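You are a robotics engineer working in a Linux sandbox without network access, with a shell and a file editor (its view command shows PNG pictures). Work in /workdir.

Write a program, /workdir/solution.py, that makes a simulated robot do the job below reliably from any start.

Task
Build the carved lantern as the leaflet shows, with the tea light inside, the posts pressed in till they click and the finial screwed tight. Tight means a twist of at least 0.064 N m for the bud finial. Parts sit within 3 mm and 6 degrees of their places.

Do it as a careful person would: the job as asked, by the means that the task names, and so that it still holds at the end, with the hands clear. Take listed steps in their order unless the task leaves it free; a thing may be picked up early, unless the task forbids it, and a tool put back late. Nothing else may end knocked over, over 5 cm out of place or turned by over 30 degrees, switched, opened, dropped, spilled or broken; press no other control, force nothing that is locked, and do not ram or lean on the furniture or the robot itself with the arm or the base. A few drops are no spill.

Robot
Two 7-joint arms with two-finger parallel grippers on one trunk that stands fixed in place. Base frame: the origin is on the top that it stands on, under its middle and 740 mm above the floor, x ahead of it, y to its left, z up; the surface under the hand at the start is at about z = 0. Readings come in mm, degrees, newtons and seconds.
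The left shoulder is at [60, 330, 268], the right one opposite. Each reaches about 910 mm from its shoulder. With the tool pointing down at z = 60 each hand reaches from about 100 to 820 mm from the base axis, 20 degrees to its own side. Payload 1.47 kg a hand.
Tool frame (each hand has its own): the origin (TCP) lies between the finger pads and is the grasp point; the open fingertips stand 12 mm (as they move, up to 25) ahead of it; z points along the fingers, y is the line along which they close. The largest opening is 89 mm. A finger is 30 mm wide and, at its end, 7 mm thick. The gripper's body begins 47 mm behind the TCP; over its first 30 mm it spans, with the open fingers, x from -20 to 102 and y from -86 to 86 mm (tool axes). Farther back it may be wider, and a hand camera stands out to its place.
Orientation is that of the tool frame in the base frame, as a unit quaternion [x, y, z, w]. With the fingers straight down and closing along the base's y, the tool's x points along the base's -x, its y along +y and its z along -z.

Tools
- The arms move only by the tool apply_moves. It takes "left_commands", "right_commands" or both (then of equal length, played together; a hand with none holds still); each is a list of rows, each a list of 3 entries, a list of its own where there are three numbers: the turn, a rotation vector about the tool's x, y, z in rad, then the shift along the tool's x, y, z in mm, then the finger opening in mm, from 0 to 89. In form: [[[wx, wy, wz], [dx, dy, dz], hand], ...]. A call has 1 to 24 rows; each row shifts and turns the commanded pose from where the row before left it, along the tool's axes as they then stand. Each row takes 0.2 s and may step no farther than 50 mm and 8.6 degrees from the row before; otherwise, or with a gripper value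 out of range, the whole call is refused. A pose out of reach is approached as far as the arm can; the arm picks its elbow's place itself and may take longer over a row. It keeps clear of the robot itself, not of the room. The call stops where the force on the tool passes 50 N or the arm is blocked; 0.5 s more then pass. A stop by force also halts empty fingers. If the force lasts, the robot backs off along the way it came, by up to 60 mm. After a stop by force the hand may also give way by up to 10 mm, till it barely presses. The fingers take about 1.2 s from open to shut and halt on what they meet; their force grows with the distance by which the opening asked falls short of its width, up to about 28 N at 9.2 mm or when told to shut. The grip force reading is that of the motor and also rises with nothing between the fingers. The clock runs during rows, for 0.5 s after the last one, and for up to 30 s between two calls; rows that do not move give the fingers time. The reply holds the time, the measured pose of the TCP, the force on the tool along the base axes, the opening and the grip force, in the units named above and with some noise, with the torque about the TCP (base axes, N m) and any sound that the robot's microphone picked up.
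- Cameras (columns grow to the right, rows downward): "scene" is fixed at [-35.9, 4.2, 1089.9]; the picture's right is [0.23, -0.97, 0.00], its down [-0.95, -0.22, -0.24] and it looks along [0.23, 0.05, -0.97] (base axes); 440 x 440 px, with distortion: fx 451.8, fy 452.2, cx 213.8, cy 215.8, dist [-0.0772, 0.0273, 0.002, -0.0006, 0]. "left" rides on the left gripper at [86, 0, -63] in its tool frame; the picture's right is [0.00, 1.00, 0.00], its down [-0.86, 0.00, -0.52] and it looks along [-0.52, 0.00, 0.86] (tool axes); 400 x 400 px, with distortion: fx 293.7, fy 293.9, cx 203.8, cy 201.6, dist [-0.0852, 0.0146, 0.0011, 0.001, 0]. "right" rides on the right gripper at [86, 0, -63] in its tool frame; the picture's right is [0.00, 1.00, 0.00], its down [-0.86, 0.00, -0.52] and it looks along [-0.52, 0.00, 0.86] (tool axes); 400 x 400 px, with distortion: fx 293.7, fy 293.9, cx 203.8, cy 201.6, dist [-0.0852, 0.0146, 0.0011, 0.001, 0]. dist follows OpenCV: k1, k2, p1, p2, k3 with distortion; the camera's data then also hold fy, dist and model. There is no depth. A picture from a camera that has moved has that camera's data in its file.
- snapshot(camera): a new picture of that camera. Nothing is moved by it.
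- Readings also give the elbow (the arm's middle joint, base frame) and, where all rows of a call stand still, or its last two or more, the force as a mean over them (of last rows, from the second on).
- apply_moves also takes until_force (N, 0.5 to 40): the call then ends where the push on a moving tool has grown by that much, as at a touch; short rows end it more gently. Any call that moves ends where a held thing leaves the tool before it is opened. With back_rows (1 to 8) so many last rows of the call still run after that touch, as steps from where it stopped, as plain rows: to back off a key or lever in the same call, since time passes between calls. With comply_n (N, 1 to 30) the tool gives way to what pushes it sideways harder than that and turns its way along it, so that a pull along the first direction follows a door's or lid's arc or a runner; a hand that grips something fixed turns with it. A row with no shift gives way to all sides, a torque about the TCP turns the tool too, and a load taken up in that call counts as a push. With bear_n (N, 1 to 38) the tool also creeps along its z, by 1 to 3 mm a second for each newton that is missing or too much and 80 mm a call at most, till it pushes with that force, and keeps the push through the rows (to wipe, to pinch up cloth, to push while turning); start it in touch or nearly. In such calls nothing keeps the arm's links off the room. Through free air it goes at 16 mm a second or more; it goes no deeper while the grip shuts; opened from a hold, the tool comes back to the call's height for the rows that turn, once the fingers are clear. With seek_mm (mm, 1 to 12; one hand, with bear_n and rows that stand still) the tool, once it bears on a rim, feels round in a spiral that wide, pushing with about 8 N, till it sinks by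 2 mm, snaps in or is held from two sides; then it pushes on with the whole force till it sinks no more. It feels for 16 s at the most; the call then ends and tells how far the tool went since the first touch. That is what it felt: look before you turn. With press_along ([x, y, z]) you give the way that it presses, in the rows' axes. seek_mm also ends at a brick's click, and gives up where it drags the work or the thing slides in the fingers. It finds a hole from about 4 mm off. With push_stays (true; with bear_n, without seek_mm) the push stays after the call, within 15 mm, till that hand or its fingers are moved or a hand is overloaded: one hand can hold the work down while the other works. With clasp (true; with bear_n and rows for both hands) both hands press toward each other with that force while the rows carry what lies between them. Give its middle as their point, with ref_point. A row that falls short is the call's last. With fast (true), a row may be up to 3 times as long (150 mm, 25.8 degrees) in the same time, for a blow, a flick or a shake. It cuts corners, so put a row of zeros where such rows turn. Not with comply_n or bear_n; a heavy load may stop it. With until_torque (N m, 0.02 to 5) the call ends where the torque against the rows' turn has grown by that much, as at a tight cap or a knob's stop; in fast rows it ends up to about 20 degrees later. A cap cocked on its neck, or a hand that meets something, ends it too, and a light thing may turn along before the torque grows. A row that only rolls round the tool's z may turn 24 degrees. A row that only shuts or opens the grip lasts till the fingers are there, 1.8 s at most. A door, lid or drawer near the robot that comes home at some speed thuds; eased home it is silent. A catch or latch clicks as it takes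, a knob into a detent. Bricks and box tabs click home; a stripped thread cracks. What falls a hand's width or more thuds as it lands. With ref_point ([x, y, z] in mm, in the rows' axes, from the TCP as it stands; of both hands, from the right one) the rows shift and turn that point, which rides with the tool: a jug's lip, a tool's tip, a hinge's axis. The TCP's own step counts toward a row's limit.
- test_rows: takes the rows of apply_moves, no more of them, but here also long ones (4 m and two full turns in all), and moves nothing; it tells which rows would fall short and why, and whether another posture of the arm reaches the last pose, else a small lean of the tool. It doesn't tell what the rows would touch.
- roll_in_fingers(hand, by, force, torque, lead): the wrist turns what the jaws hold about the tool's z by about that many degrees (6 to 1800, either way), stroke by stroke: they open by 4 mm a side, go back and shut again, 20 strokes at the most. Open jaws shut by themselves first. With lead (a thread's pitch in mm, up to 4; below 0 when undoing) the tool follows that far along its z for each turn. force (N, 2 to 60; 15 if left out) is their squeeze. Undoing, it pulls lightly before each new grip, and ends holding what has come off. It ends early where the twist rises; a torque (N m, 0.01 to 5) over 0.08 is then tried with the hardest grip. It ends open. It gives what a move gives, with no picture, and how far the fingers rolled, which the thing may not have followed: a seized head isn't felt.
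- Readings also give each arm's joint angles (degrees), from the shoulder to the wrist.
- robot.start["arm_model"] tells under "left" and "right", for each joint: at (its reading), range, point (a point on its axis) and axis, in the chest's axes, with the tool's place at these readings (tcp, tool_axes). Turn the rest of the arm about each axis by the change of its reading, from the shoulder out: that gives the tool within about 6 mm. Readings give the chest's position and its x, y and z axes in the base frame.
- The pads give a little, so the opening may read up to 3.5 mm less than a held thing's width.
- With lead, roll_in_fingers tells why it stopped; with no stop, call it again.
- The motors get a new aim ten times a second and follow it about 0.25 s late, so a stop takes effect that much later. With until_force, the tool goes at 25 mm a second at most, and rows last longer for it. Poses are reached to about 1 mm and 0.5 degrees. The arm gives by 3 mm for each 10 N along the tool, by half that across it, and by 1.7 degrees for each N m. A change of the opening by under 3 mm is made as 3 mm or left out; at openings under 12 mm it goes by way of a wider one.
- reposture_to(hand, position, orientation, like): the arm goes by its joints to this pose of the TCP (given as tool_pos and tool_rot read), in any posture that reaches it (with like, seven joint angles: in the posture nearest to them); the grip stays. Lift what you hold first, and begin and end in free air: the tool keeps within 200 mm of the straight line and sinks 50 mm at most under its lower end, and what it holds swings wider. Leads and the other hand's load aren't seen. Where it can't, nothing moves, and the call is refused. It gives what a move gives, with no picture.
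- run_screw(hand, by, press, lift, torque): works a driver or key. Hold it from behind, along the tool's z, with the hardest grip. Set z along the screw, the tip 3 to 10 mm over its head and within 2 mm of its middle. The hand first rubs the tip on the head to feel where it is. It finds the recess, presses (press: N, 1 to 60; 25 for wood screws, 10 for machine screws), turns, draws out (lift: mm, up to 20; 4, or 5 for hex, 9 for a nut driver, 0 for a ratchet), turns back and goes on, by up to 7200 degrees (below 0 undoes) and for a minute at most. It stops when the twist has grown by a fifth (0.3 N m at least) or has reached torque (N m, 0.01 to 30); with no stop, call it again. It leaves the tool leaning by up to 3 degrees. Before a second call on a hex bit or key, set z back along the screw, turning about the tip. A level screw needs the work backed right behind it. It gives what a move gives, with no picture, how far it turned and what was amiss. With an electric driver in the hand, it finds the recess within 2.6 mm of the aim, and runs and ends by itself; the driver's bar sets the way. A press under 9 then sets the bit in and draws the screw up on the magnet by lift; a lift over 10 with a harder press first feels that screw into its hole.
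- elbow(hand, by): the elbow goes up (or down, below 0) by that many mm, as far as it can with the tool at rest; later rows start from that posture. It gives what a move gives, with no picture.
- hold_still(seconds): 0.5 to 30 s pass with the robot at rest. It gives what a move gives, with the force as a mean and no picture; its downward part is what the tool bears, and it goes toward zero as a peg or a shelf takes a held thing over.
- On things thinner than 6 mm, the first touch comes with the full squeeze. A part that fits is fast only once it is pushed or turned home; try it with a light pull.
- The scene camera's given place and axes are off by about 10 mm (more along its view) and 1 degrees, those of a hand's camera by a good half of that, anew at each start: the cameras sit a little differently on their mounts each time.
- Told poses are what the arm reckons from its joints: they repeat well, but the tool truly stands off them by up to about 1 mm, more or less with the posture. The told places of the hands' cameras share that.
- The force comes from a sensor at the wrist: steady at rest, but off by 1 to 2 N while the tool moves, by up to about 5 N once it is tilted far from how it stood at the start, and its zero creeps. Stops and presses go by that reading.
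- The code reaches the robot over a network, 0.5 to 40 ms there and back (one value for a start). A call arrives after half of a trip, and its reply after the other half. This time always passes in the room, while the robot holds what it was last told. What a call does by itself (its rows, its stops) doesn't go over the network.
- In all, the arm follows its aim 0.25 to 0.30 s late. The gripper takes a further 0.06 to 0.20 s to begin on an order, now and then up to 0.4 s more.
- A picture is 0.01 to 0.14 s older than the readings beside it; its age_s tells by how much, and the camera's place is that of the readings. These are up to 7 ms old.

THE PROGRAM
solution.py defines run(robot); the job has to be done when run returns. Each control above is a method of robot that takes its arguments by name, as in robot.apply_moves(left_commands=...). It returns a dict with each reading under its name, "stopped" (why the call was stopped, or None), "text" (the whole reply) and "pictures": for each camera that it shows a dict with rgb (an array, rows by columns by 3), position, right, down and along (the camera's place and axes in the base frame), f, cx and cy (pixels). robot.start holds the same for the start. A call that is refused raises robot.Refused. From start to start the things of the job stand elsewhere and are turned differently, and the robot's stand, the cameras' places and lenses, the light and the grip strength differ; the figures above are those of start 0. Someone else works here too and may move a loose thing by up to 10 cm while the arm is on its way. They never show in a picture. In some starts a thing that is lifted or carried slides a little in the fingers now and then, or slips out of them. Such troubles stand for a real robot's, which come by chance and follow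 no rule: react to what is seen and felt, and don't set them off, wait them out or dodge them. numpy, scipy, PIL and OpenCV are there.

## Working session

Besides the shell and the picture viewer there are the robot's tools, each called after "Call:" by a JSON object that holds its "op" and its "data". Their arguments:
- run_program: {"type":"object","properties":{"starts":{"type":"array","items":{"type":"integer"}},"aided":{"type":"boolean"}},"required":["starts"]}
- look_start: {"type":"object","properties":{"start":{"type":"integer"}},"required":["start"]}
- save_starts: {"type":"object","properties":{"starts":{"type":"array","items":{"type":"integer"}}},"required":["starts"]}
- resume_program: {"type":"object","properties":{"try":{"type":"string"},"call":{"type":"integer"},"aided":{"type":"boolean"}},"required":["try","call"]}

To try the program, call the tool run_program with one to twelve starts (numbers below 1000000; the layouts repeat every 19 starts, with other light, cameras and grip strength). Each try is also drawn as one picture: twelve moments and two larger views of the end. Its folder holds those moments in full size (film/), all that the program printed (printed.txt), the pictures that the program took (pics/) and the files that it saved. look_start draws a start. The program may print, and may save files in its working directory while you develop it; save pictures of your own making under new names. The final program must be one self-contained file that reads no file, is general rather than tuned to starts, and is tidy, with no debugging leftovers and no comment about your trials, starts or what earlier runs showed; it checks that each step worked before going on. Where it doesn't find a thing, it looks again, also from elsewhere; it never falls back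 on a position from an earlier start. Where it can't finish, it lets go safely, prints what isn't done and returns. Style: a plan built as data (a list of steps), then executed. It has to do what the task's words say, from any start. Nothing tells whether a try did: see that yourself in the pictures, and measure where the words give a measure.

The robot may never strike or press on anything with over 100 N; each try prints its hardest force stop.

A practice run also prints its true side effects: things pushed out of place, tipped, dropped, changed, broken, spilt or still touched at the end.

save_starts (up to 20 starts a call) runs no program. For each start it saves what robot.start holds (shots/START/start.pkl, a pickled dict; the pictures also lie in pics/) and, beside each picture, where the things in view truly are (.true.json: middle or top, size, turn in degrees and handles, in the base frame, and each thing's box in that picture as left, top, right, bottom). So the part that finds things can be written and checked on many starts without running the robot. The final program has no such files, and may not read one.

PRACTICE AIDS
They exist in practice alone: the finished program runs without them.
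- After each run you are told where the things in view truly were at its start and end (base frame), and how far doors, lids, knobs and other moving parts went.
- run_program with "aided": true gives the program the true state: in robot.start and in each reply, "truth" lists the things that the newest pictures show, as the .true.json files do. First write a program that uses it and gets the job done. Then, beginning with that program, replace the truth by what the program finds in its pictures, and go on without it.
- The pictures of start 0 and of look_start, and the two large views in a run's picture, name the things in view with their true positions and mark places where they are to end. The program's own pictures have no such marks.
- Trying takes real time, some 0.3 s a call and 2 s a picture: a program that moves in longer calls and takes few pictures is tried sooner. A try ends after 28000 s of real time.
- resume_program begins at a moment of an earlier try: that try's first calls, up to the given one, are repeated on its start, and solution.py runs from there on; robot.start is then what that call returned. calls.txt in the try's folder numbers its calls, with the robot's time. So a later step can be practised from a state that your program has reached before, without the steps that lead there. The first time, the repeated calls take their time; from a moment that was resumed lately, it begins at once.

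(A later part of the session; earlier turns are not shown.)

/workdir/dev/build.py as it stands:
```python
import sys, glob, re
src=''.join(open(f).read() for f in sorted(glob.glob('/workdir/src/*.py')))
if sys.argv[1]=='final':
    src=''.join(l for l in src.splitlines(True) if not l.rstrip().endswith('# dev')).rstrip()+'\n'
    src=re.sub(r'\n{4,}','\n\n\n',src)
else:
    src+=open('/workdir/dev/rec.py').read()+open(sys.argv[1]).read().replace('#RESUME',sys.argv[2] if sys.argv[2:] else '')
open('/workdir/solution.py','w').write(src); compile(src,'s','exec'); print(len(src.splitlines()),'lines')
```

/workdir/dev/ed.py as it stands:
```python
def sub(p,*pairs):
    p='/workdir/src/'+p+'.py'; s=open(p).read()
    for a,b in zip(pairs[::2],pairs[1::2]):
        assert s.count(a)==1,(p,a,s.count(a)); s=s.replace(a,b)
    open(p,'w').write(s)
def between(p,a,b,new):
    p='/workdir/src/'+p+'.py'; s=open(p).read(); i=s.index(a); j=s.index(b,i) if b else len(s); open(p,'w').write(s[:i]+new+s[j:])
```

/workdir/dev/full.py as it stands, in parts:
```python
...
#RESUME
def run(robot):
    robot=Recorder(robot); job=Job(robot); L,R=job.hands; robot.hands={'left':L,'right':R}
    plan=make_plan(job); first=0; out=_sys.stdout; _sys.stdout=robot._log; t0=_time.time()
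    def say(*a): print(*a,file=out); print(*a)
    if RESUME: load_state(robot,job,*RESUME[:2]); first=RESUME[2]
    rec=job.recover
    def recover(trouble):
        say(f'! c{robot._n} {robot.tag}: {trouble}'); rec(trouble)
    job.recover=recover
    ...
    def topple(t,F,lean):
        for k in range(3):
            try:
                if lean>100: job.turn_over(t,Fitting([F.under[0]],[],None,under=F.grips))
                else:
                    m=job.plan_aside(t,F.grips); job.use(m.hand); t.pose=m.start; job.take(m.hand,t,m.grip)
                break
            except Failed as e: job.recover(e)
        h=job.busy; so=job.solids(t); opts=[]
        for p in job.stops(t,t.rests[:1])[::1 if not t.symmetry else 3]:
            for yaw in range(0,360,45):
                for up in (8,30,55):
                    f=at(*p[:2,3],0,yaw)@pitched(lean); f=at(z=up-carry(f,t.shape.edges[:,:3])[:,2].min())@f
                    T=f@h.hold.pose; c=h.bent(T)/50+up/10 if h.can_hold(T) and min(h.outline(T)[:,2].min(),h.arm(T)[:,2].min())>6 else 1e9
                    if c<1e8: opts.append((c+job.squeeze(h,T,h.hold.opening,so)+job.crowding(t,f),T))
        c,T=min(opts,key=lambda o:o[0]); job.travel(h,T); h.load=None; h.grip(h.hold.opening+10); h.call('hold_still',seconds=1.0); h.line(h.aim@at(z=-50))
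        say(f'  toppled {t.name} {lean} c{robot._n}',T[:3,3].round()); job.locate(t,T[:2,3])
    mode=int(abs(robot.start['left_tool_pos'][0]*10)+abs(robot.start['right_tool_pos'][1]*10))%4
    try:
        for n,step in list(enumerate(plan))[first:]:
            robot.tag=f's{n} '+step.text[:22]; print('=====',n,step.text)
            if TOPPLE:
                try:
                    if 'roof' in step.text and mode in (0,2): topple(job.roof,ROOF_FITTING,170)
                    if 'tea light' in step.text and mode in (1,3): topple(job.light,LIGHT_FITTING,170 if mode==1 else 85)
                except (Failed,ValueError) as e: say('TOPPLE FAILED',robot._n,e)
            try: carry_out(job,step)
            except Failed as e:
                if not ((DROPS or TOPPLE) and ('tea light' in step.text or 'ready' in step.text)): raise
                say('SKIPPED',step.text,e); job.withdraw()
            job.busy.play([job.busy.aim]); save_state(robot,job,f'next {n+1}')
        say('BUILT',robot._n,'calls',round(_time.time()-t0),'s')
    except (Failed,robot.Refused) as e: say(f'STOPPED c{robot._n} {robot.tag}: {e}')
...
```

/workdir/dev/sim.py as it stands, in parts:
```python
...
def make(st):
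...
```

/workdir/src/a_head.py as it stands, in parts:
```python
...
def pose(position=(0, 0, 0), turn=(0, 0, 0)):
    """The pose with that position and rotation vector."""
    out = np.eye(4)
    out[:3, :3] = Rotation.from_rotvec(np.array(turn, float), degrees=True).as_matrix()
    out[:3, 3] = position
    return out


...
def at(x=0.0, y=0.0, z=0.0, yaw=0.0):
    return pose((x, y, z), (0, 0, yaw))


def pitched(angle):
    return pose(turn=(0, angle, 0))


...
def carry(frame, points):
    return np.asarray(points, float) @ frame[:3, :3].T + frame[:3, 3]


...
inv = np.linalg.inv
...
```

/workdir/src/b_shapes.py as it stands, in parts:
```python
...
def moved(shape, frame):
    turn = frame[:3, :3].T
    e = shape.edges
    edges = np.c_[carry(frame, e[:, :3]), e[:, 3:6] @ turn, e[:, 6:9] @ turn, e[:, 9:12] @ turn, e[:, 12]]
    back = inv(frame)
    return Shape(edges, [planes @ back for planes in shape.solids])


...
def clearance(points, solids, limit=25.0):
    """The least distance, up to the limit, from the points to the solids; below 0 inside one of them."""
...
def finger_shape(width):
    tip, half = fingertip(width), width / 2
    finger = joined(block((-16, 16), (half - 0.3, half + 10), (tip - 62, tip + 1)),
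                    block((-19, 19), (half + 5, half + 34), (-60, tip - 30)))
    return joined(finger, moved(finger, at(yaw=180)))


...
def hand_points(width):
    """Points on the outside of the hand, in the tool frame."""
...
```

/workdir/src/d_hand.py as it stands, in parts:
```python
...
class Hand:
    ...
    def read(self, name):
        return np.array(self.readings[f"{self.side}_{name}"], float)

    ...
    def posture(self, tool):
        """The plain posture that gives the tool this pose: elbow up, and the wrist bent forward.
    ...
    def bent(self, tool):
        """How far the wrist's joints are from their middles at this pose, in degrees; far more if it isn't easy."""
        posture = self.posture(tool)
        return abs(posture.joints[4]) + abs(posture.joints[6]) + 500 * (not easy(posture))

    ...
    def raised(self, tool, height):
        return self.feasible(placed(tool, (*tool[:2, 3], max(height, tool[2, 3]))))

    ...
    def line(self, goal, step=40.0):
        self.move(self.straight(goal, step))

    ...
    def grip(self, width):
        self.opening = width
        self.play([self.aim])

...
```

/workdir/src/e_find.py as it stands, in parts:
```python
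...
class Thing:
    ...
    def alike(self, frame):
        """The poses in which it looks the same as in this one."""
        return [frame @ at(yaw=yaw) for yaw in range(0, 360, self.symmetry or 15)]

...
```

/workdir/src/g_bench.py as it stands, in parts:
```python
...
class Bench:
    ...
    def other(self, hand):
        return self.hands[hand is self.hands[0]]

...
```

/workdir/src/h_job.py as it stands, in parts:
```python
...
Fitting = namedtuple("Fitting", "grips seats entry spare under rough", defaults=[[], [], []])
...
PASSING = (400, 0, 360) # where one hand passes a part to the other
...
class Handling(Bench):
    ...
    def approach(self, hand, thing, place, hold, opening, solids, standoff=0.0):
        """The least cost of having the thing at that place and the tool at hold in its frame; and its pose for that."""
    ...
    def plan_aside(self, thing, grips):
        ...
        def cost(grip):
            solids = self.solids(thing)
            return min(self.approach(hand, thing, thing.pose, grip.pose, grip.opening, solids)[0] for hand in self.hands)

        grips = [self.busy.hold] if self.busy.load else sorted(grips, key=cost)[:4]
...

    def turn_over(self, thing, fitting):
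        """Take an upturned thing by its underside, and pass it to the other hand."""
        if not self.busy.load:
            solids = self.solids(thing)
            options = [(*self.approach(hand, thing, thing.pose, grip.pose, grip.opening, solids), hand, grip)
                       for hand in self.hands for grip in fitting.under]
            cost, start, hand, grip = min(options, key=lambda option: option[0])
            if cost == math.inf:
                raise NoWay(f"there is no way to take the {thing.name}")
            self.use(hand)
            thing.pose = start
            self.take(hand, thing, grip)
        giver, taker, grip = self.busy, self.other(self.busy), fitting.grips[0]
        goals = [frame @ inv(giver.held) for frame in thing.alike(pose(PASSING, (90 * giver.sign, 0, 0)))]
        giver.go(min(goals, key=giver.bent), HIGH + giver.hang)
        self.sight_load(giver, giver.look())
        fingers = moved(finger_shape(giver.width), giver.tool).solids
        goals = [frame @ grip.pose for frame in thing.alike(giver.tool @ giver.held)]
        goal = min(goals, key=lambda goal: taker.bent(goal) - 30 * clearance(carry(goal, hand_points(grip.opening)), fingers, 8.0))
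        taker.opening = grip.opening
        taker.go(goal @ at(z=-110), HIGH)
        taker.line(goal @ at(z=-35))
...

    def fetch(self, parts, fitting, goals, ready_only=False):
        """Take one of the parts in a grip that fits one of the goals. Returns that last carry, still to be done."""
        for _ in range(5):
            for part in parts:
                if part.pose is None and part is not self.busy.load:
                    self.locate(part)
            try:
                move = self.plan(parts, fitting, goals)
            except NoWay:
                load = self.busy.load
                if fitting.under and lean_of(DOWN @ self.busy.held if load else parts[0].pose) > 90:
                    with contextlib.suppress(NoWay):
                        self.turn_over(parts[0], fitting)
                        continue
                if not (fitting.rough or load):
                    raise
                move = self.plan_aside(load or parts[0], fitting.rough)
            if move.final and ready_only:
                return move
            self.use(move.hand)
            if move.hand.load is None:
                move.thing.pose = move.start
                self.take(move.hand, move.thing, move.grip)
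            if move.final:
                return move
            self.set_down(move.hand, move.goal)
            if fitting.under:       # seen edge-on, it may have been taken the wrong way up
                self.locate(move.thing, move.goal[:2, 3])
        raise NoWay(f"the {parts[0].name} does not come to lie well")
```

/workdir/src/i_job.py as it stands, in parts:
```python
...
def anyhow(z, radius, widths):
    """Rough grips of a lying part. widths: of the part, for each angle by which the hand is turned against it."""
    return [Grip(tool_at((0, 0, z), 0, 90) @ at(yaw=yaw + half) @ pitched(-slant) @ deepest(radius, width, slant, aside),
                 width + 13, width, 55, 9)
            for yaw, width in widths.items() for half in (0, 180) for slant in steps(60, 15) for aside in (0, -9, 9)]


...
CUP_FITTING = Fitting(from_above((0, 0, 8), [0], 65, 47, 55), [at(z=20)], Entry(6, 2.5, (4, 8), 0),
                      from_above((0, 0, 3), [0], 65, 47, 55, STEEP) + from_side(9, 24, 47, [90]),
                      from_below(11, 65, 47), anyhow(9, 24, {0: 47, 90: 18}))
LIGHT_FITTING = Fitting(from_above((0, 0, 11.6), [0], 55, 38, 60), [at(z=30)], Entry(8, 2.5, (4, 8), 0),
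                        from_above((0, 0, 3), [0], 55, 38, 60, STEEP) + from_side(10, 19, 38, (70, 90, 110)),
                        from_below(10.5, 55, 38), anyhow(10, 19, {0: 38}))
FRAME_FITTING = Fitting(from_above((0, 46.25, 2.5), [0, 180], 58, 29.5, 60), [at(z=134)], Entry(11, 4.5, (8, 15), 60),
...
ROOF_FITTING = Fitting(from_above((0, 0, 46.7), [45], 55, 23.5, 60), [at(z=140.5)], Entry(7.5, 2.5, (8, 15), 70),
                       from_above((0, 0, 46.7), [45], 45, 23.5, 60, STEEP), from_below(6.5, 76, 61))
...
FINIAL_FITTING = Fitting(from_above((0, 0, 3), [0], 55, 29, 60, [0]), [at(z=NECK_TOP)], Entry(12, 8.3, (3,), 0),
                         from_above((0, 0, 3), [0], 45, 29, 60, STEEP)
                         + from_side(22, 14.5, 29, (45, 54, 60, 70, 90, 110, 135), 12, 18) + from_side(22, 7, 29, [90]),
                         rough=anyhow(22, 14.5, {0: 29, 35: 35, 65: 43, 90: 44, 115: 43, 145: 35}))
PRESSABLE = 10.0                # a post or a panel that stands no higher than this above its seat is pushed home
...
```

```bash
cd /workdir/dev; python3 - <<'EOF'
from ed import *
sub('i_job','''                 width + 13, width, 55, 9)
''','''                 width + 13, width, 55, 4 + abs(width - widths[0]))
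''','anyhow(10, 19, {0: 38}))','anyhow(10, 19, {0: 38, 25: 43, 60: 41, 90: 37}))',
'{0: 29, 35: 35, 65: 43, 90: 44, 115: 43, 145: 35}','{0: 29, 35: 35, 50: 40, 90: 44}',
'''            for yaw, width in widths.items() for half in (0, 180) for slant in steps(60, 15) for aside in (0, -9, 9)]''',
'''            for turn, width in widths.items() for yaw in {turn, 180 - turn, 180 + turn, -turn % 360}
            for slant in steps(60, 15) for aside in (0, -9, 9)]''','at(yaw=yaw + half) @ pitched(-slant)','at(yaw=yaw) @ pitched(-slant)')
sub('h_job','''            return min(self.approach(hand, thing, thing.pose, grip.pose, grip.opening, solids)[0] for hand in self.hands)
''','''            costs = [self.approach(hand, thing, thing.pose, grip.pose, grip.opening, solids)[0] for hand in self.hands]
            return min(costs) + 3 * grip.leeway
''')
s=open('full.py').read()
a=open('../src/h_job.py').read(); i=a.index('    def turn_over'); k=a.index('    def fetch')
import textwrap
rev=textwrap.dedent(a[i:k]).replace('def turn_over','def rev_over').replace('90 * giver.sign','-90 * giver.sign')
s=s.replace("def run(robot):",rev+"def run(robot):",1).replace("job.turn_over(t,Fitting(","rev_over(job,t,Fitting(")
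s=s.replace("        c,T=min(opts,key=lambda o:o[0]);","        c,T=min([o for o in opts if o[0]<1e8],key=lambda o:o[0]);").replace("h.line(h.aim@at(z=-50))","h.line(h.raised(h.aim,h.aim[2,3]+60))")
s=s.replace("if 'roof' in step.text and mode in (0,2)","if 'roof' in step.text and mode in (0,1,2)").replace("if 'tea light' in step.text and mode in (1,3): topple(job.light,LIGHT_FITTING,170 if mode==1 else 85)","if 'tea light' in step.text and mode in (1,3): topple(job.light,LIGHT_FITTING,170 if mode==1 else 75)")
open('full.py','w').write(s)
EOF
cat > /tmp/c4.py <<'EOF'
import sys; sys.path.insert(0,'/workdir/dev')
from cov import *
# postures of the reverse hand-over
j=make(1)
for t,F in ((j.roof,ROOF_FITTING),(j.light,LIGHT_FITTING)):
  for giver in j.hands:
    taker=j.other(giver); held=inv(F.grips[0].pose); grip=F.under[0]
    G=min([f@inv(held) for f in t.alike(pose(PASSING,(-90*giver.sign,0,0)))],key=giver.bent)
    fingers=moved(finger_shape(F.grips[0].width),G).solids
    T=min([f@grip.pose for f in t.alike(G@held)],key=lambda g:taker.bent(g)-30*clearance(carry(g,hand_points(grip.opening)),fingers,8.0))
    print(t.name,giver.side,giver.posture(G).joints.round(),round(giver.bent(G)),taker.posture(T).joints.round(),round(taker.bent(T)),round(clearance(carry(T,hand_points(grip.opening)),fingers,8.0)))
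print(len(LIGHT_FITTING.rough),len(FINIAL_FITTING.rough),len(CUP_FITTING.rough))
EOF
python3 /tmp/c4.py; cd ..; python3 dev/build.py dev/full.py "TOPPLE=True"
```

```text
roof left [  2. -17.   0. 146.  91.  88.   6.] 97 [ 14. -15.  -0. 143.  99.  79. -42.] 141 8
roof right [  2. -16.  -0. 145.  92.  88.   3.] 95 [ 14. -15.   0. 144.  99.  79. -39.] 138 8
tea light left [  9. -16.   0. 145.  96.  83.   6.] 102 [ 14. -15.  -0. 143.  99.  79. -87.] 186 8
tea light right [  9. -16.  -0. 144.  96.  83.   3.] 99 [ 14. -15.   0. 144.  99.  79. -84.] 183 8
324 324 108
2193 lines
```

Call:
{"op": "run_program", "data": {"starts": [107,108,109,110,111,112,113,114,115,116,117,118], "aided": true}}

```text
start 107: the program ran to its end; ended at 1309 s after 734 calls; force stops 0; side effects: none; picture: runs/033_start107/film.png
truly, at the start (base frame, mm): lantern base middle [248.0, 25.0, 13.0], turned -157.0 degrees; brass candle cup middle [374.0, 225.0, 9.0], turned 157.0 degrees; battery tea light middle [165.0, -151.0, 19.0], turned 159.0 degrees; pierced panel middle [231.0, -140.0, 57.0], turned -90.0 degrees; pierced panel middle [283.0, -140.0, 57.0], turned -90.0 degrees; pierced panel middle [335.0, -140.0, 57.0], turned -90.0 degrees; pierced panel middle [387.0, -140.0, 57.0], turned -90.0 degrees; top frame middle [429.0, -302.0, 7.0], turned 44.0 degrees; lantern roof middle [228.0, 353.0, 39.0], turned 179.0 degrees; grooved post middle [231.0, 160.0, 74.0], turned -90.0 degrees; grooved post middle [283.0, 160.0, 74.0], turned -90.0 degrees; grooved post middle [335.0, 160.0, 74.0], turned -90.0 degrees; grooved post middle [387.0, 160.0, 74.0], turned -90.0 degrees; bud finial middle [447.0, 333.0, 15.0], turned 59.0 degrees; carved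 lantern leaflet middle [575.0, 47.0, 133.0], turned -92.0 degrees; round petal middle [419.0, 488.0, 10.0], turned 89.0 degrees
truly, at the end (base frame, mm): lantern base middle [251.0, 23.0, 13.0], turned -158.0 degrees; pierced panel middle [233.0, 66.0, 79.0], turned -158.0 degrees; lantern roof middle [251.0, 23.0, 179.0], turned -160.0 degrees; grooved post middle [276.0, 83.0, 78.0], turned -158.0 degrees; grooved post middle [191.0, 49.0, 78.0], turned -158.0 degrees; bud finial middle [251.0, 23.0, 229.0], turned 83.0 degrees; hip piece middle [-8.0, -772.0, 12.0], turned -96.0 degrees; upper tail piece middle [-13.0, -660.0, 12.0], turned -85.0 degrees; chest piece middle [-15.0, -892.0, 12.0], turned -82.0 degrees
! c470 s21 slide the fourth panel: the panel jams
  toppled roof 170 c604 [ 432. -302.   98.]
  loc roof ([429.0, -300.0, 30.0], 137) true [([429.0, -300.0, 30.0], 138)] 3 pics
BUILT 725 calls 2568 s

start 108: the program ran to its end; ended at 2323 s after 1282 calls; force stops 0; side effects: none; picture: runs/033_start108/film.png
truly, at the start (base frame, mm): lantern base middle [293.0, 79.0, 13.0], turned 92.0 degrees; brass candle cup middle [477.0, 37.0, 9.0], turned 86.0 degrees; battery tea light middle [137.0, 84.0, 19.0], turned 125.0 degrees; pierced panel middle [281.0, -90.0, 57.0], turned -90.0 degrees; pierced panel middle [333.0, -90.0, 57.0], turned -90.0 degrees; pierced panel middle [385.0, -90.0, 57.0], turned -90.0 degrees; pierced panel middle [437.0, -90.0, 57.0], turned -90.0 degrees; top frame middle [392.0, -266.0, 7.0], turned -45.0 degrees; lantern roof middle [254.0, 380.0, 39.0], turned -84.0 degrees; grooved post middle [281.0, 210.0, 74.0], turned -90.0 degrees; grooved post middle [333.0, 210.0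, 74.0], turned -90.0 degrees; grooved post middle [385.0, 210.0, 74.0], turned -90.0 degrees; grooved post middle [437.0, 210.0, 74.0], turned -90.0 degrees; bud finial middle [406.0, 71.0, 15.0], turned -73.0 degrees; carved lantern leaflet middle [632.0, 58.0, 133.0], turned -90.0 degrees; round petal middle [404.0, 538.0, 10.0], turned -89.0 degrees
truly, at the end (base frame, mm): lantern base middle [292.0, 76.0, 13.0], turned 90.0 degrees; battery tea light middle [676.0, -167.0, 14.0], turned -85.0 degrees; pierced panel middle [246.0, 75.0, 79.0], turned -90.0 degrees; lantern roof middle [293.0, 76.0, 179.0], turned 88.0 degrees; grooved post middle [247.0, 30.0, 78.0], turned -179.0 degrees; grooved post middle [246.0, 122.0, 78.0], turned -180.0 degrees; bud finial middle [293.0, 76.0, 229.0], turned -112.0 degrees
  toppled tea light 75 c192 [ 475. -210.   83.]
  loc tea light None true [([676.0, -167.0, 14.0], 138)] 24 pics
TOPPLE FAILED 329 the tea light is nowhere to be seen
  loc tea light None true [([676.0, -167.0, 14.0], 138)] 18 pics
! c418 s2 put the tea light in t: the tea light is nowhere to be seen
  loc tea light None true [([676.0, -167.0, 14.0], 138)] 18 pics
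! c508 s2 put the tea light in t: the tea light is nowhere to be seen
  loc tea light None true [([676.0, -167.0, 14.0], 138)] 18 pics
! c595 s2 put the tea light in t: the tea light is nowhere to be seen
  loc tea light ([674.0, -167.0, 14.0], 139) true [([676.0, -167.0, 14.0], 138)] 21 pics
! c706 s2 put the tea light in t: there is no way to carry the tea light
! c745 s2 put the tea light in t: there is no way to carry the tea light
! c781 s2 put the tea light in t: there is no way to carry the tea light
! c816 s2 put the tea light in t: there is no way to carry the tea light
SKIPPED put the tea light in the cup there is no way to carry the tea light
BUILT 1273 calls 3723 s

start 109: the program ran to its end; ended at 1322 s after 709 calls; force stops 0; side effects: none; picture: runs/033_start109/film.png
truly, at the start (base frame, mm): lantern base middle [290.0, -15.0, 13.0], turned -118.0 degrees; brass candle cup middle [432.0, 55.0, 9.0], turned 161.0 degrees; battery tea light middle [456.0, -40.0, 19.0], turned -98.0 degrees; pierced panel middle [281.0, -190.0, 57.0], turned -90.0 degrees; pierced panel middle [333.0, -190.0, 57.0], turned -90.0 degrees; pierced panel middle [385.0, -190.0, 57.0], turned -90.0 degrees; pierced panel middle [437.0, -190.0, 57.0], turned -90.0 degrees; top frame middle [455.0, -450.0, 7.0], turned -55.0 degrees; lantern roof middle [248.0, 263.0, 39.0], turned -141.0 degrees; grooved post middle [281.0, 110.0, 74.0], turned -90.0 degrees; grooved post middle [333.0, 110.0, 74.0], turned -90.0 degrees; grooved post middle [385.0, 110.0, 74.0], turned -90.0 degrees; grooved post middle [437.0, 110.0, 74.0], turned -90.0 degrees; bud finial middle [444.0, 200.0, 15.0], turned 133.0 degrees; carved lantern leaflet middle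 [633.0, -30.0, 133.0], turned -90.0 degrees
truly, at the end (base frame, mm): lantern base middle [291.0, -16.0, 13.0], turned -119.0 degrees; lantern roof middle [292.0, -16.0, 179.0], turned 60.0 degrees; grooved post middle [273.0, 46.0, 78.0], turned 151.0 degrees; grooved post middle [229.0, -34.0, 78.0], turned 151.0 degrees; bud finial middle [292.0, -16.0, 229.0], turned 40.0 degrees
  toppled roof 170 c558 [392. 270.  98.]
  loc roof ([388.0, 271.0, 30.0], 137) true [([389.0, 270.0, 30.0], 138)] 2 pics
BUILT 700 calls 2591 s

start 110: the program ran to its end; ended at 1549 s after 840 calls; force stops 0; side effects: none; picture: runs/033_start110/film.png
truly, at the start (base frame, mm): lantern base middle [358.0, 86.0, 13.0], turned -97.0 degrees; battery tea light middle [453.0, -217.0, 19.0], turned 81.0 degrees; pierced panel middle [281.0, -90.0, 57.0], turned -90.0 degrees; pierced panel middle [333.0, -90.0, 57.0], turned -90.0 degrees; pierced panel middle [385.0, -90.0, 57.0], turned -90.0 degrees; pierced panel middle [437.0, -90.0, 57.0], turned -90.0 degrees; top frame middle [322.0, -298.0, 7.0], turned 164.0 degrees; lantern roof middle [245.0, 408.0, 39.0], turned 67.0 degrees; grooved post middle [281.0, 210.0, 74.0], turned -90.0 degrees; grooved post middle [333.0, 210.0, 74.0], turned -90.0 degrees; grooved post middle [385.0, 210.0, 74.0], turned -90.0 degrees; grooved post middle [437.0, 210.0, 74.0], turned -90.0 degrees; bud finial middle [201.0, 158.0, 15.0], turned 58.0 degrees; carved lantern leaflet middle [626.0, 73.0, 133.0], turned -91.0 degrees; round petal middle [404.0, 538.0, 10.0], turned -89.0 degrees; round petal middle [339.0, 538.0, 10.0], turned -81.0 degrees
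truly, at the end (base frame, mm): lantern base middle [360.0, 85.0, 13.0], turned -97.0 degrees; pierced panel middle [365.0, 131.0, 79.0], turned -8.0 degrees; pierced panel middle [314.0, 92.0, 79.0], turned -98.0 degrees; pierced panel middle [405.0, 79.0, 79.0], turned -98.0 degrees; top frame middle [360.0, 85.0, 141.0], turned 82.0 degrees; lantern roof middle [360.0, 85.0, 179.0], turned 80.0 degrees; grooved post middle [400.0, 33.0, 78.0], turned -7.0 degrees; grooved post middle [320.0, 137.0, 78.0], turned 173.0 degrees; grooved post middle [308.0, 45.0, 78.0], turned 173.0 degrees; grooved post middle [411.0, 125.0, 78.0], turned -97.0 degrees; bud finial middle [360.0, 85.0, 229.0], turned 55.0 degrees
  toppled tea light 170 c218 [512. 390.  58.]
  loc tea light ([540.0, 397.0, 19.0], 90) true [([540.0, 396.0, 19.0], 91)] 3 pics
  loc tea light ([180.0, -82.0, 19.0], 90) true [([179.0, -83.0, 19.0], 91)] 3 pics
  loc tea light ([480.0, -508.0, 19.0], 0) true [([481.0, -510.0, 19.0], 0)] 3 pics
! c316 s2 put the tea light in t: the tea light is not where it was
  loc tea light ([569.0, -518.0, 19.0], 0) true [([569.0, -519.0, 19.0], 0)] 3 pics
  toppled roof 170 c722 [ 452. -360.   98.]
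  loc roof ([463.0, -360.0, 30.0], 138) true [([464.0, -361.0, 30.0], 138)] 3 pics
BUILT 832 calls 2899 s

start 111: the program ran to its end; ended at 1654 s after 912 calls; force stops 0; side effects: none; picture: runs/033_start111/film.png
truly, at the start (base frame, mm): lantern base middle [265.0, -227.0, 13.0], turned -107.0 degrees; brass candle cup middle [435.0, -220.0, 9.0], turned 153.0 degrees; battery tea light middle [170.0, -61.0, 19.0], turned 132.0 degrees; pierced panel middle [281.0, -390.0, 57.0], turned -90.0 degrees; pierced panel middle [333.0, -390.0, 57.0], turned -90.0 degrees; pierced panel middle [385.0, -390.0, 57.0], turned -90.0 degrees; pierced panel middle [437.0, -390.0, 57.0], turned -90.0 degrees; top frame middle [138.0, -488.0, 7.0], turned -137.0 degrees; lantern roof middle [346.0, 71.0, 39.0], turned -99.0 degrees; grooved post middle [281.0, -90.0, 74.0], turned -90.0 degrees; grooved post middle [333.0, -90.0, 74.0], turned -90.0 degrees; grooved post middle [385.0, -90.0, 74.0], turned -90.0 degrees; grooved post middle [437.0, -90.0, 74.0], turned -90.0 degrees; bud finial middle [487.0, 99.0, 15.0], turned -167.0 degrees; carved lantern leaflet middle [626.0, -339.0, 133.0], turned -91.0 degrees; round petal middle [404.0, 238.0, 10.0], turned -89.0 degrees
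truly, at the end (base frame, mm): lantern base middle [269.0, -225.0, 13.0], turned -108.0 degrees; brass candle cup middle [269.0, -225.0, 29.0], turned 135.0 degrees; battery tea light middle [270.0, -226.0, 49.0], turned -63.0 degrees; pierced panel middle [226.0, -210.0, 79.0], turned -108.0 degrees; pierced panel middle [255.0, -269.0, 79.0], turned -18.0 degrees; pierced panel middle [283.0, -181.0, 79.0], turned -18.0 degrees; top frame middle [269.0, -225.0, 141.0], turned 71.0 degrees; lantern roof middle [269.0, -225.0, 179.0], turned -110.0 degrees; grooved post middle [327.0, -196.0, 78.0], turned -108.0 degrees; grooved post middle [240.0, -167.0, 78.0], turned -108.0 degrees; grooved post middle [299.0, -283.0, 78.0], turned 162.0 degrees; grooved post middle [211.0, -254.0, 78.0], turned -19.0 degrees; bud finial middle [269.0, -225.0, 229.0], turned -144.0 degrees
  toppled tea light 170 c200 [180.  28.  58.]
  loc tea light ([185.0, -1.0, 19.0], 90) true [([186.0, -2.0, 19.0], 91)] 2 pics
  loc tea light ([510.0, -0.0, 19.0], 0) true [([511.0, 0.0, 19.0], 0)] 3 pics
! c327 s3 get the finial ready: the finial slipped out of the fingers
  loc finial ([215.0, 84.0, 15.0], 90) true [([216.0, 83.0, 14.0], 90)] 3 pics
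! c634 s21 slide the fourth panel: the panel jams
  toppled roof 170 c769 [347.  74.  98.]
  loc roof ([353.0, 80.0, 32.0], 137) true [([354.0, 80.0, 30.0], 138)] 3 pics
BUILT 904 calls 3018 s

start 112: the program ran to its end; ended at 1308 s after 701 calls; force stops 0; side effects: none; picture: runs/033_start112/film.png
truly, at the start (base frame, mm): lantern base middle [206.0, 16.0, 13.0], turned 46.0 degrees; brass candle cup middle [410.0, -234.0, 9.0], turned 53.0 degrees; battery tea light middle [299.0, 218.0, 19.0], turned 6.0 degrees; pierced panel middle [231.0, -140.0, 57.0], turned -90.0 degrees; pierced panel middle [283.0, -140.0, 57.0], turned -90.0 degrees; pierced panel middle [335.0, -140.0, 57.0], turned -90.0 degrees; pierced panel middle [387.0, -140.0, 57.0], turned -90.0 degrees; top frame middle [315.0, -362.0, 7.0], turned -83.0 degrees; lantern roof middle [234.0, 344.0, 39.0], turned -75.0 degrees; grooved post middle [231.0, 160.0, 74.0], turned -90.0 degrees; grooved post middle [283.0, 160.0, 74.0], turned -90.0 degrees; grooved post middle [335.0, 160.0, 74.0], turned -90.0 degrees; grooved post middle [387.0, 160.0, 74.0], turned -90.0 degrees; bud finial middle [534.0, 276.0, 15.0], turned -104.0 degrees; carved lantern leaflet middle [580.0, -40.0, 133.0], turned -89.0 degrees; round petal middle [419.0, 488.0, 10.0], turned 89.0 degrees
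truly, at the end (base frame, mm): lantern base middle [208.0, 17.0, 13.0], turned 44.0 degrees; pierced panel middle [177.0, 50.0, 79.0], turned -136.0 degrees; lantern roof middle [208.0, 16.0, 179.0], turned -48.0 degrees; grooved post middle [143.0, 18.0, 78.0], turned -46.0 degrees; grooved post middle [209.0, 82.0, 78.0], turned -137.0 degrees; bud finial middle [208.0, 16.0, 229.0], turned -123.0 degrees; hip piece middle [-8.0, -772.0, 12.0], turned -96.0 degrees; upper tail piece middle [-13.0, -660.0, 12.0], turned -85.0 degrees; chest piece middle [-15.0, -892.0, 12.0], turned -82.0 degrees
  toppled roof 170 c579 [ 317. -363.   98.]
  loc roof ([330.0, -362.0, 30.0], 138) true [([330.0, -363.0, 30.0], 138)] 2 pics
BUILT 692 calls 2562 s

start 113: the program ran to its end; ended at 1526 s after 825 calls; force stops 0; side effects: none; picture: runs/033_start113/film.png
truly, at the start (base frame, mm): lantern base middle [199.0, -89.0, 13.0], turned -23.0 degrees; brass candle cup middle [345.0, -54.0, 9.0], turned -94.0 degrees; battery tea light middle [470.0, -341.0, 19.0], turned -118.0 degrees; pierced panel middle [281.0, -240.0, 57.0], turned -90.0 degrees; pierced panel middle [333.0, -240.0, 57.0], turned -90.0 degrees; pierced panel middle [385.0, -240.0, 57.0], turned -90.0 degrees; pierced panel middle [437.0, -240.0, 57.0], turned -90.0 degrees; top frame middle [265.0, -406.0, 7.0], turned 40.0 degrees; lantern roof middle [357.0, 190.0, 39.0], turned 10.0 degrees; grooved post middle [281.0, 60.0, 74.0], turned -90.0 degrees; grooved post middle [333.0, 60.0, 74.0], turned -90.0 degrees; grooved post middle [385.0, 60.0, 74.0], turned -90.0 degrees; grooved post middle [437.0, 60.0, 74.0], turned -90.0 degrees; bud finial middle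 [140.0, 167.0, 15.0], turned 162.0 degrees; carved lantern leaflet middle [621.0, -117.0, 133.0], turned -93.0 degrees
truly, at the end (base frame, mm): lantern base middle [201.0, -90.0, 13.0], turned -25.0 degrees; lantern roof middle [201.0, -90.0, 179.0], turned 63.0 degrees; grooved post middle [140.0, -113.0, 78.0], turned -25.0 degrees; bud finial middle [201.0, -90.0, 229.0], turned 37.0 degrees
! c165 s2 put the tea light in t: the tea light is not where it was
  loc tea light ([537.0, -404.0, 19.0], 0) true [([538.0, -404.0, 19.0], 0)] 3 pics
  toppled tea light 170 c220 [422. -62.  58.]
  loc tea light ([420.0, -63.0, 14.0], 139) true [([420.0, -62.0, 14.0], 138)] 3 pics
  toppled roof 170 c700 [ 512. -450.   98.]
  loc roof ([506.0, -451.0, 30.0], 137) true [([508.0, -450.0, 30.0], 138)] 3 pics
BUILT 815 calls 2827 s

start 114: the program ran to its end; ended at 1662 s after 877 calls; force stops 0; side effects: none; picture: runs/033_start114/film.png
truly, at the start (base frame, mm): lantern base middle [181.0, 128.0, 13.0], turned -74.0 degrees; brass candle cup middle [329.0, 161.0, 9.0], turned 103.0 degrees; battery tea light middle [365.0, 75.0, 19.0], turned 83.0 degrees; pierced panel middle [181.0, -40.0, 57.0], turned -90.0 degrees; pierced panel middle [233.0, -40.0, 57.0], turned -90.0 degrees; pierced panel middle [285.0, -40.0, 57.0], turned -90.0 degrees; pierced panel middle [337.0, -40.0, 57.0], turned -90.0 degrees; top frame middle [302.0, -229.0, 7.0], turned 38.0 degrees; lantern roof middle [222.0, 464.0, 39.0], turned -112.0 degrees; grooved post middle [181.0, 260.0, 74.0], turned -90.0 degrees; grooved post middle [233.0, 260.0, 74.0], turned -90.0 degrees; grooved post middle [285.0, 260.0, 74.0], turned -90.0 degrees;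 grooved post middle [337.0, 260.0, 74.0], turned -90.0 degrees; bud finial middle [364.0, 318.0, 15.0], turned 167.0 degrees; round petal middle [369.0, 588.0, 10.0], turned 89.0 degrees; carved lantern leaflet middle [531.0, 106.0, 133.0], turned -89.0 degrees
truly, at the end (base frame, mm): lantern base middle [182.0, 128.0, 13.0], turned -74.0 degrees; lantern roof middle [182.0, 128.0, 179.0], turned -76.0 degrees; grooved post middle [125.0, 159.0, 78.0], turned 16.0 degrees; grooved post middle [151.0, 71.0, 78.0], turned 106.0 degrees; bud finial middle [182.0, 128.0, 229.0], turned -82.0 degrees; chest piece middle [-65.0, -792.0, 12.0], turned -82.0 degrees; hip piece middle [-58.0, -672.0, 12.0], turned -96.0 degrees; upper tail piece middle [-63.0, -560.0, 12.0], turned -85.0 degrees
! c237 s3 get the finial ready: the finial is not where it was
  loc finial ([435.0, 467.0, 15.0], 90) true [([435.0, 466.0, 14.0], 90)] 2 pics
TOPPLE FAILED 652 the roof slipped out of the fingers
! c653 s24 put the roof on the fr: the roof slipped out of the fingers
  loc roof ([152.0, -197.0, 30.0], 138) true [([151.0, -196.0, 30.0], 138)] 13 pics
! c774 s24 put the roof on the fr: the right arm has met something
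! c811 s25 screw the finial on: the finial is not where it was
  loc finial ([142.0, -142.0, 23.0], 0) true [([142.0, -142.0, 23.0], 0)] 2 pics
BUILT 867 calls 3044 s

start 115: the program ran to its end; ended at 1612 s after 852 calls; force stops 0; side effects: none; picture: runs/033_start115/film.png
truly, at the start (base frame, mm): lantern base middle [247.0, 23.0, 13.0], turned 31.0 degrees; brass candle cup middle [388.0, 67.0, 9.0], turned 71.0 degrees; battery tea light middle [119.0, -81.0, 19.0], turned 2.0 degrees; pierced panel middle [231.0, -140.0, 57.0], turned -90.0 degrees; pierced panel middle [283.0, -140.0, 57.0], turned -90.0 degrees; pierced panel middle [335.0, -140.0, 57.0], turned -90.0 degrees; pierced panel middle [387.0, -140.0, 57.0], turned -90.0 degrees; top frame middle [217.0, -318.0, 7.0], turned -165.0 degrees; lantern roof middle [302.0, 308.0, 39.0], turned -92.0 degrees; grooved post middle [231.0, 160.0, 74.0], turned -90.0 degrees; grooved post middle [283.0, 160.0, 74.0], turned -90.0 degrees; grooved post middle [335.0, 160.0, 74.0], turned -90.0 degrees; grooved post middle [387.0, 160.0, 74.0], turned -90.0 degrees; bud finial middle [528.0, 303.0, 15.0], turned 155.0 degrees; carved lantern leaflet middle [551.0, 33.0, 133.0], turned -94.0 degrees; round petal middle [419.0, 488.0, 10.0], turned 89.0 degrees
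truly, at the end (base frame, mm): lantern base middle [249.0, 25.0, 13.0], turned 29.0 degrees; pierced panel middle [209.0, 2.0, 79.0], turned -61.0 degrees; lantern roof middle [249.0, 25.0, 179.0], turned -153.0 degrees; grooved post middle [186.0, 42.0, 78.0], turned -61.0 degrees; grooved post middle [231.0, -38.0, 78.0], turned -151.0 degrees; bud finial middle [249.0, 25.0, 229.0], turned 34.0 degrees; hip piece middle [-8.0, -772.0, 12.0], turned -96.0 degrees; upper tail piece middle [-13.0, -660.0, 12.0], turned -85.0 degrees; chest piece middle [-15.0, -892.0, 12.0], turned -82.0 degrees
! c232 s3 get the finial ready: the finial is not where it was
  loc finial ([451.0, 317.0, 15.0], 90) true [([450.0, 316.0, 14.0], 90)] 3 pics
! c608 s23 put the top frame on t: the top frame is not where it was
  loc top frame ([317.0, -331.0, 7.0], 0) true [([315.0, -331.0, 7.0], 0)] 2 pics
  toppled roof 170 c723 [ 512. -300.   98.]
  loc roof ([526.0, -298.0, 30.0], 138) true [([525.0, -300.0, 30.0], 138)] 3 pics
BUILT 843 calls 2919 s

start 116: the program ran to its end; ended at 1322 s after 693 calls; force stops 0; side effects: none; picture: runs/033_start116/film.png
truly, at the start (base frame, mm): lantern base middle [272.0, 55.0, 13.0], turned -81.0 degrees; brass candle cup middle [423.0, 84.0, 9.0], turned -39.0 degrees; battery tea light middle [88.0, 31.0, 19.0], turned -46.0 degrees; pierced panel middle [231.0, -140.0, 57.0], turned -90.0 degrees; pierced panel middle [283.0, -140.0, 57.0], turned -90.0 degrees; pierced panel middle [335.0, -140.0, 57.0], turned -90.0 degrees; pierced panel middle [387.0, -140.0, 57.0], turned -90.0 degrees; top frame middle [269.0, -311.0, 7.0], turned 63.0 degrees; lantern roof middle [225.0, 281.0, 39.0], turned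 164.0 degrees; grooved post middle [231.0, 160.0, 74.0], turned -90.0 degrees; grooved post middle [283.0, 160.0, 74.0], turned -90.0 degrees; grooved post middle [335.0, 160.0, 74.0], turned -90.0 degrees; grooved post middle [387.0, 160.0, 74.0], turned -90.0 degrees; bud finial middle [409.0, 375.0, 15.0], turned -63.0 degrees; carved lantern leaflet middle [583.0, 20.0, 133.0], turned -90.0 degrees; round petal middle [419.0, 488.0, 10.0], turned 89.0 degrees
truly, at the end (base frame, mm): lantern base middle [273.0, 56.0, 13.0], turned -82.0 degrees; pierced panel middle [266.0, 101.0, 79.0], turned 8.0 degrees; pierced panel middle [228.0, 49.0, 79.0], turned -82.0 degrees; lantern roof middle [273.0, 56.0, 179.0], turned -173.0 degrees; grooved post middle [312.0, 108.0, 78.0], turned -82.0 degrees; grooved post middle [234.0, 4.0, 78.0], turned -172.0 degrees; bud finial middle [273.0, 56.0, 229.0], turned 9.0 degrees; hip piece middle [-8.0, -772.0, 12.0], turned -96.0 degrees; upper tail piece middle [-13.0, -660.0, 12.0], turned -85.0 degrees; chest piece middle [-15.0, -892.0, 12.0], turned -82.0 degrees
  toppled roof 170 c554 [512. 360.  98.]
  loc roof ([509.0, 361.0, 30.0], 138) true [([509.0, 361.0, 30.0], 138)] 3 pics
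BUILT 684 calls 2537 s

start 117: the program ran to its end; ended at 1227 s after 678 calls; force stops 0; side effects: none; picture: runs/033_start117/film.png
truly, at the start (base frame, mm): lantern base middle [277.0, 125.0, 13.0], turned -109.0 degrees; brass candle cup middle [422.0, 120.0, 9.0], turned -28.0 degrees; battery tea light middle [494.0, 148.0, 19.0], turned 104.0 degrees; pierced panel middle [281.0, -40.0, 57.0], turned -90.0 degrees; pierced panel middle [333.0, -40.0, 57.0], turned -90.0 degrees; pierced panel middle [385.0, -40.0, 57.0], turned -90.0 degrees; pierced panel middle [437.0, -40.0, 57.0], turned -90.0 degrees; top frame middle [429.0, -179.0, 7.0], turned 19.0 degrees; lantern roof middle [296.0, 413.0, 39.0], turned -118.0 degrees; grooved post middle [281.0, 260.0, 74.0], turned -90.0 degrees; grooved post middle [333.0, 260.0, 74.0], turned -90.0 degrees; grooved post middle [385.0, 260.0, 74.0], turned -90.0 degrees; grooved post middle [437.0, 260.0, 74.0], turned -90.0 degrees; bud finial middle [442.0, 479.0, 15.0], turned -77.0 degrees; carved lantern leaflet middle [633.0, 120.0, 133.0], turned -90.0 degrees; round petal middle [339.0, 588.0, 10.0], turned -81.0 degrees
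truly, at the end (base frame, mm): lantern base middle [278.0, 126.0, 13.0], turned -111.0 degrees; pierced panel middle [293.0, 169.0, 79.0], turned -21.0 degrees; pierced panel middle [235.0, 142.0, 79.0], turned -110.0 degrees; top frame middle [277.0, 126.0, 141.0], turned -21.0 degrees; lantern roof middle [277.0, 126.0, 179.0], turned -110.0 degrees; grooved post middle [251.0, 185.0, 78.0], turned -111.0 degrees; grooved post middle [337.0, 153.0, 78.0], turned -111.0 degrees; bud finial middle [277.0, 126.0, 229.0], turned 92.0 degrees
  toppled roof 170 c559 [ 362. -300.   98.]
  loc roof ([357.0, -304.0, 30.0], 137) true [([358.0, -303.0, 30.0], 138)] 2 pics
BUILT 668 calls 2353 s

start 118: the program ran to its end; ended at 1456 s after 802 calls; force stops 0; side effects: none; picture: runs/033_start118/film.png
truly, at the start (base frame, mm): lantern base middle [309.0, -1.0, 13.0], turned -74.0 degrees; brass candle cup middle [357.0, 315.0, 9.0], turned -135.0 degrees; battery tea light middle [438.0, -24.0, 19.0], turned -123.0 degrees; pierced panel middle [231.0, -140.0, 57.0], turned -90.0 degrees; pierced panel middle [283.0, -140.0, 57.0], turned -90.0 degrees; pierced panel middle [335.0, -140.0, 57.0], turned -90.0 degrees; pierced panel middle [387.0, -140.0, 57.0], turned -90.0 degrees; top frame middle [362.0, -316.0, 7.0], turned -122.0 degrees; lantern roof middle [217.0, 291.0, 39.0], turned -100.0 degrees; grooved post middle [231.0, 160.0, 74.0], turned -90.0 degrees; grooved post middle [283.0, 160.0, 74.0], turned -90.0 degrees; grooved post middle [335.0, 160.0, 74.0], turned -90.0 degrees; grooved post middle [387.0, 160.0, 74.0], turned -90.0 degrees; bud finial middle [437.0, 109.0, 15.0], turned 62.0 degrees; carved lantern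 leaflet middle [585.0, -62.0, 133.0], turned -90.0 degrees
truly, at the end (base frame, mm): lantern base middle [310.0, -2.0, 13.0], turned -75.0 degrees; pierced panel middle [266.0, -14.0, 79.0], turned 105.0 degrees; lantern roof middle [310.0, -2.0, 179.0], turned -78.0 degrees; grooved post middle [277.0, -58.0, 78.0], turned -165.0 degrees; grooved post middle [254.0, 31.0, 78.0], turned -165.0 degrees; bud finial middle [310.0, -2.0, 229.0], turned 17.0 degrees; hip piece middle [-8.0, -772.0, 12.0], turned -96.0 degrees; upper tail piece middle [-13.0, -660.0, 12.0], turned -85.0 degrees; chest piece middle [-15.0, -892.0, 12.0], turned -82.0 degrees
  toppled tea light 170 c195 [ 512. -420.   58.]
  loc tea light ([509.0, -420.0, 14.0], 138) true [([511.0, -420.0, 14.0], 138)] 3 pics
! c543 s21 slide the fourth panel: the panel jams
  toppled roof 170 c671 [512. 330.  98.]
  loc roof ([510.0, 331.0, 30.0], 138) true [([511.0, 330.0, 30.0], 138)] 3 pics
BUILT 793 calls 2737 s
```

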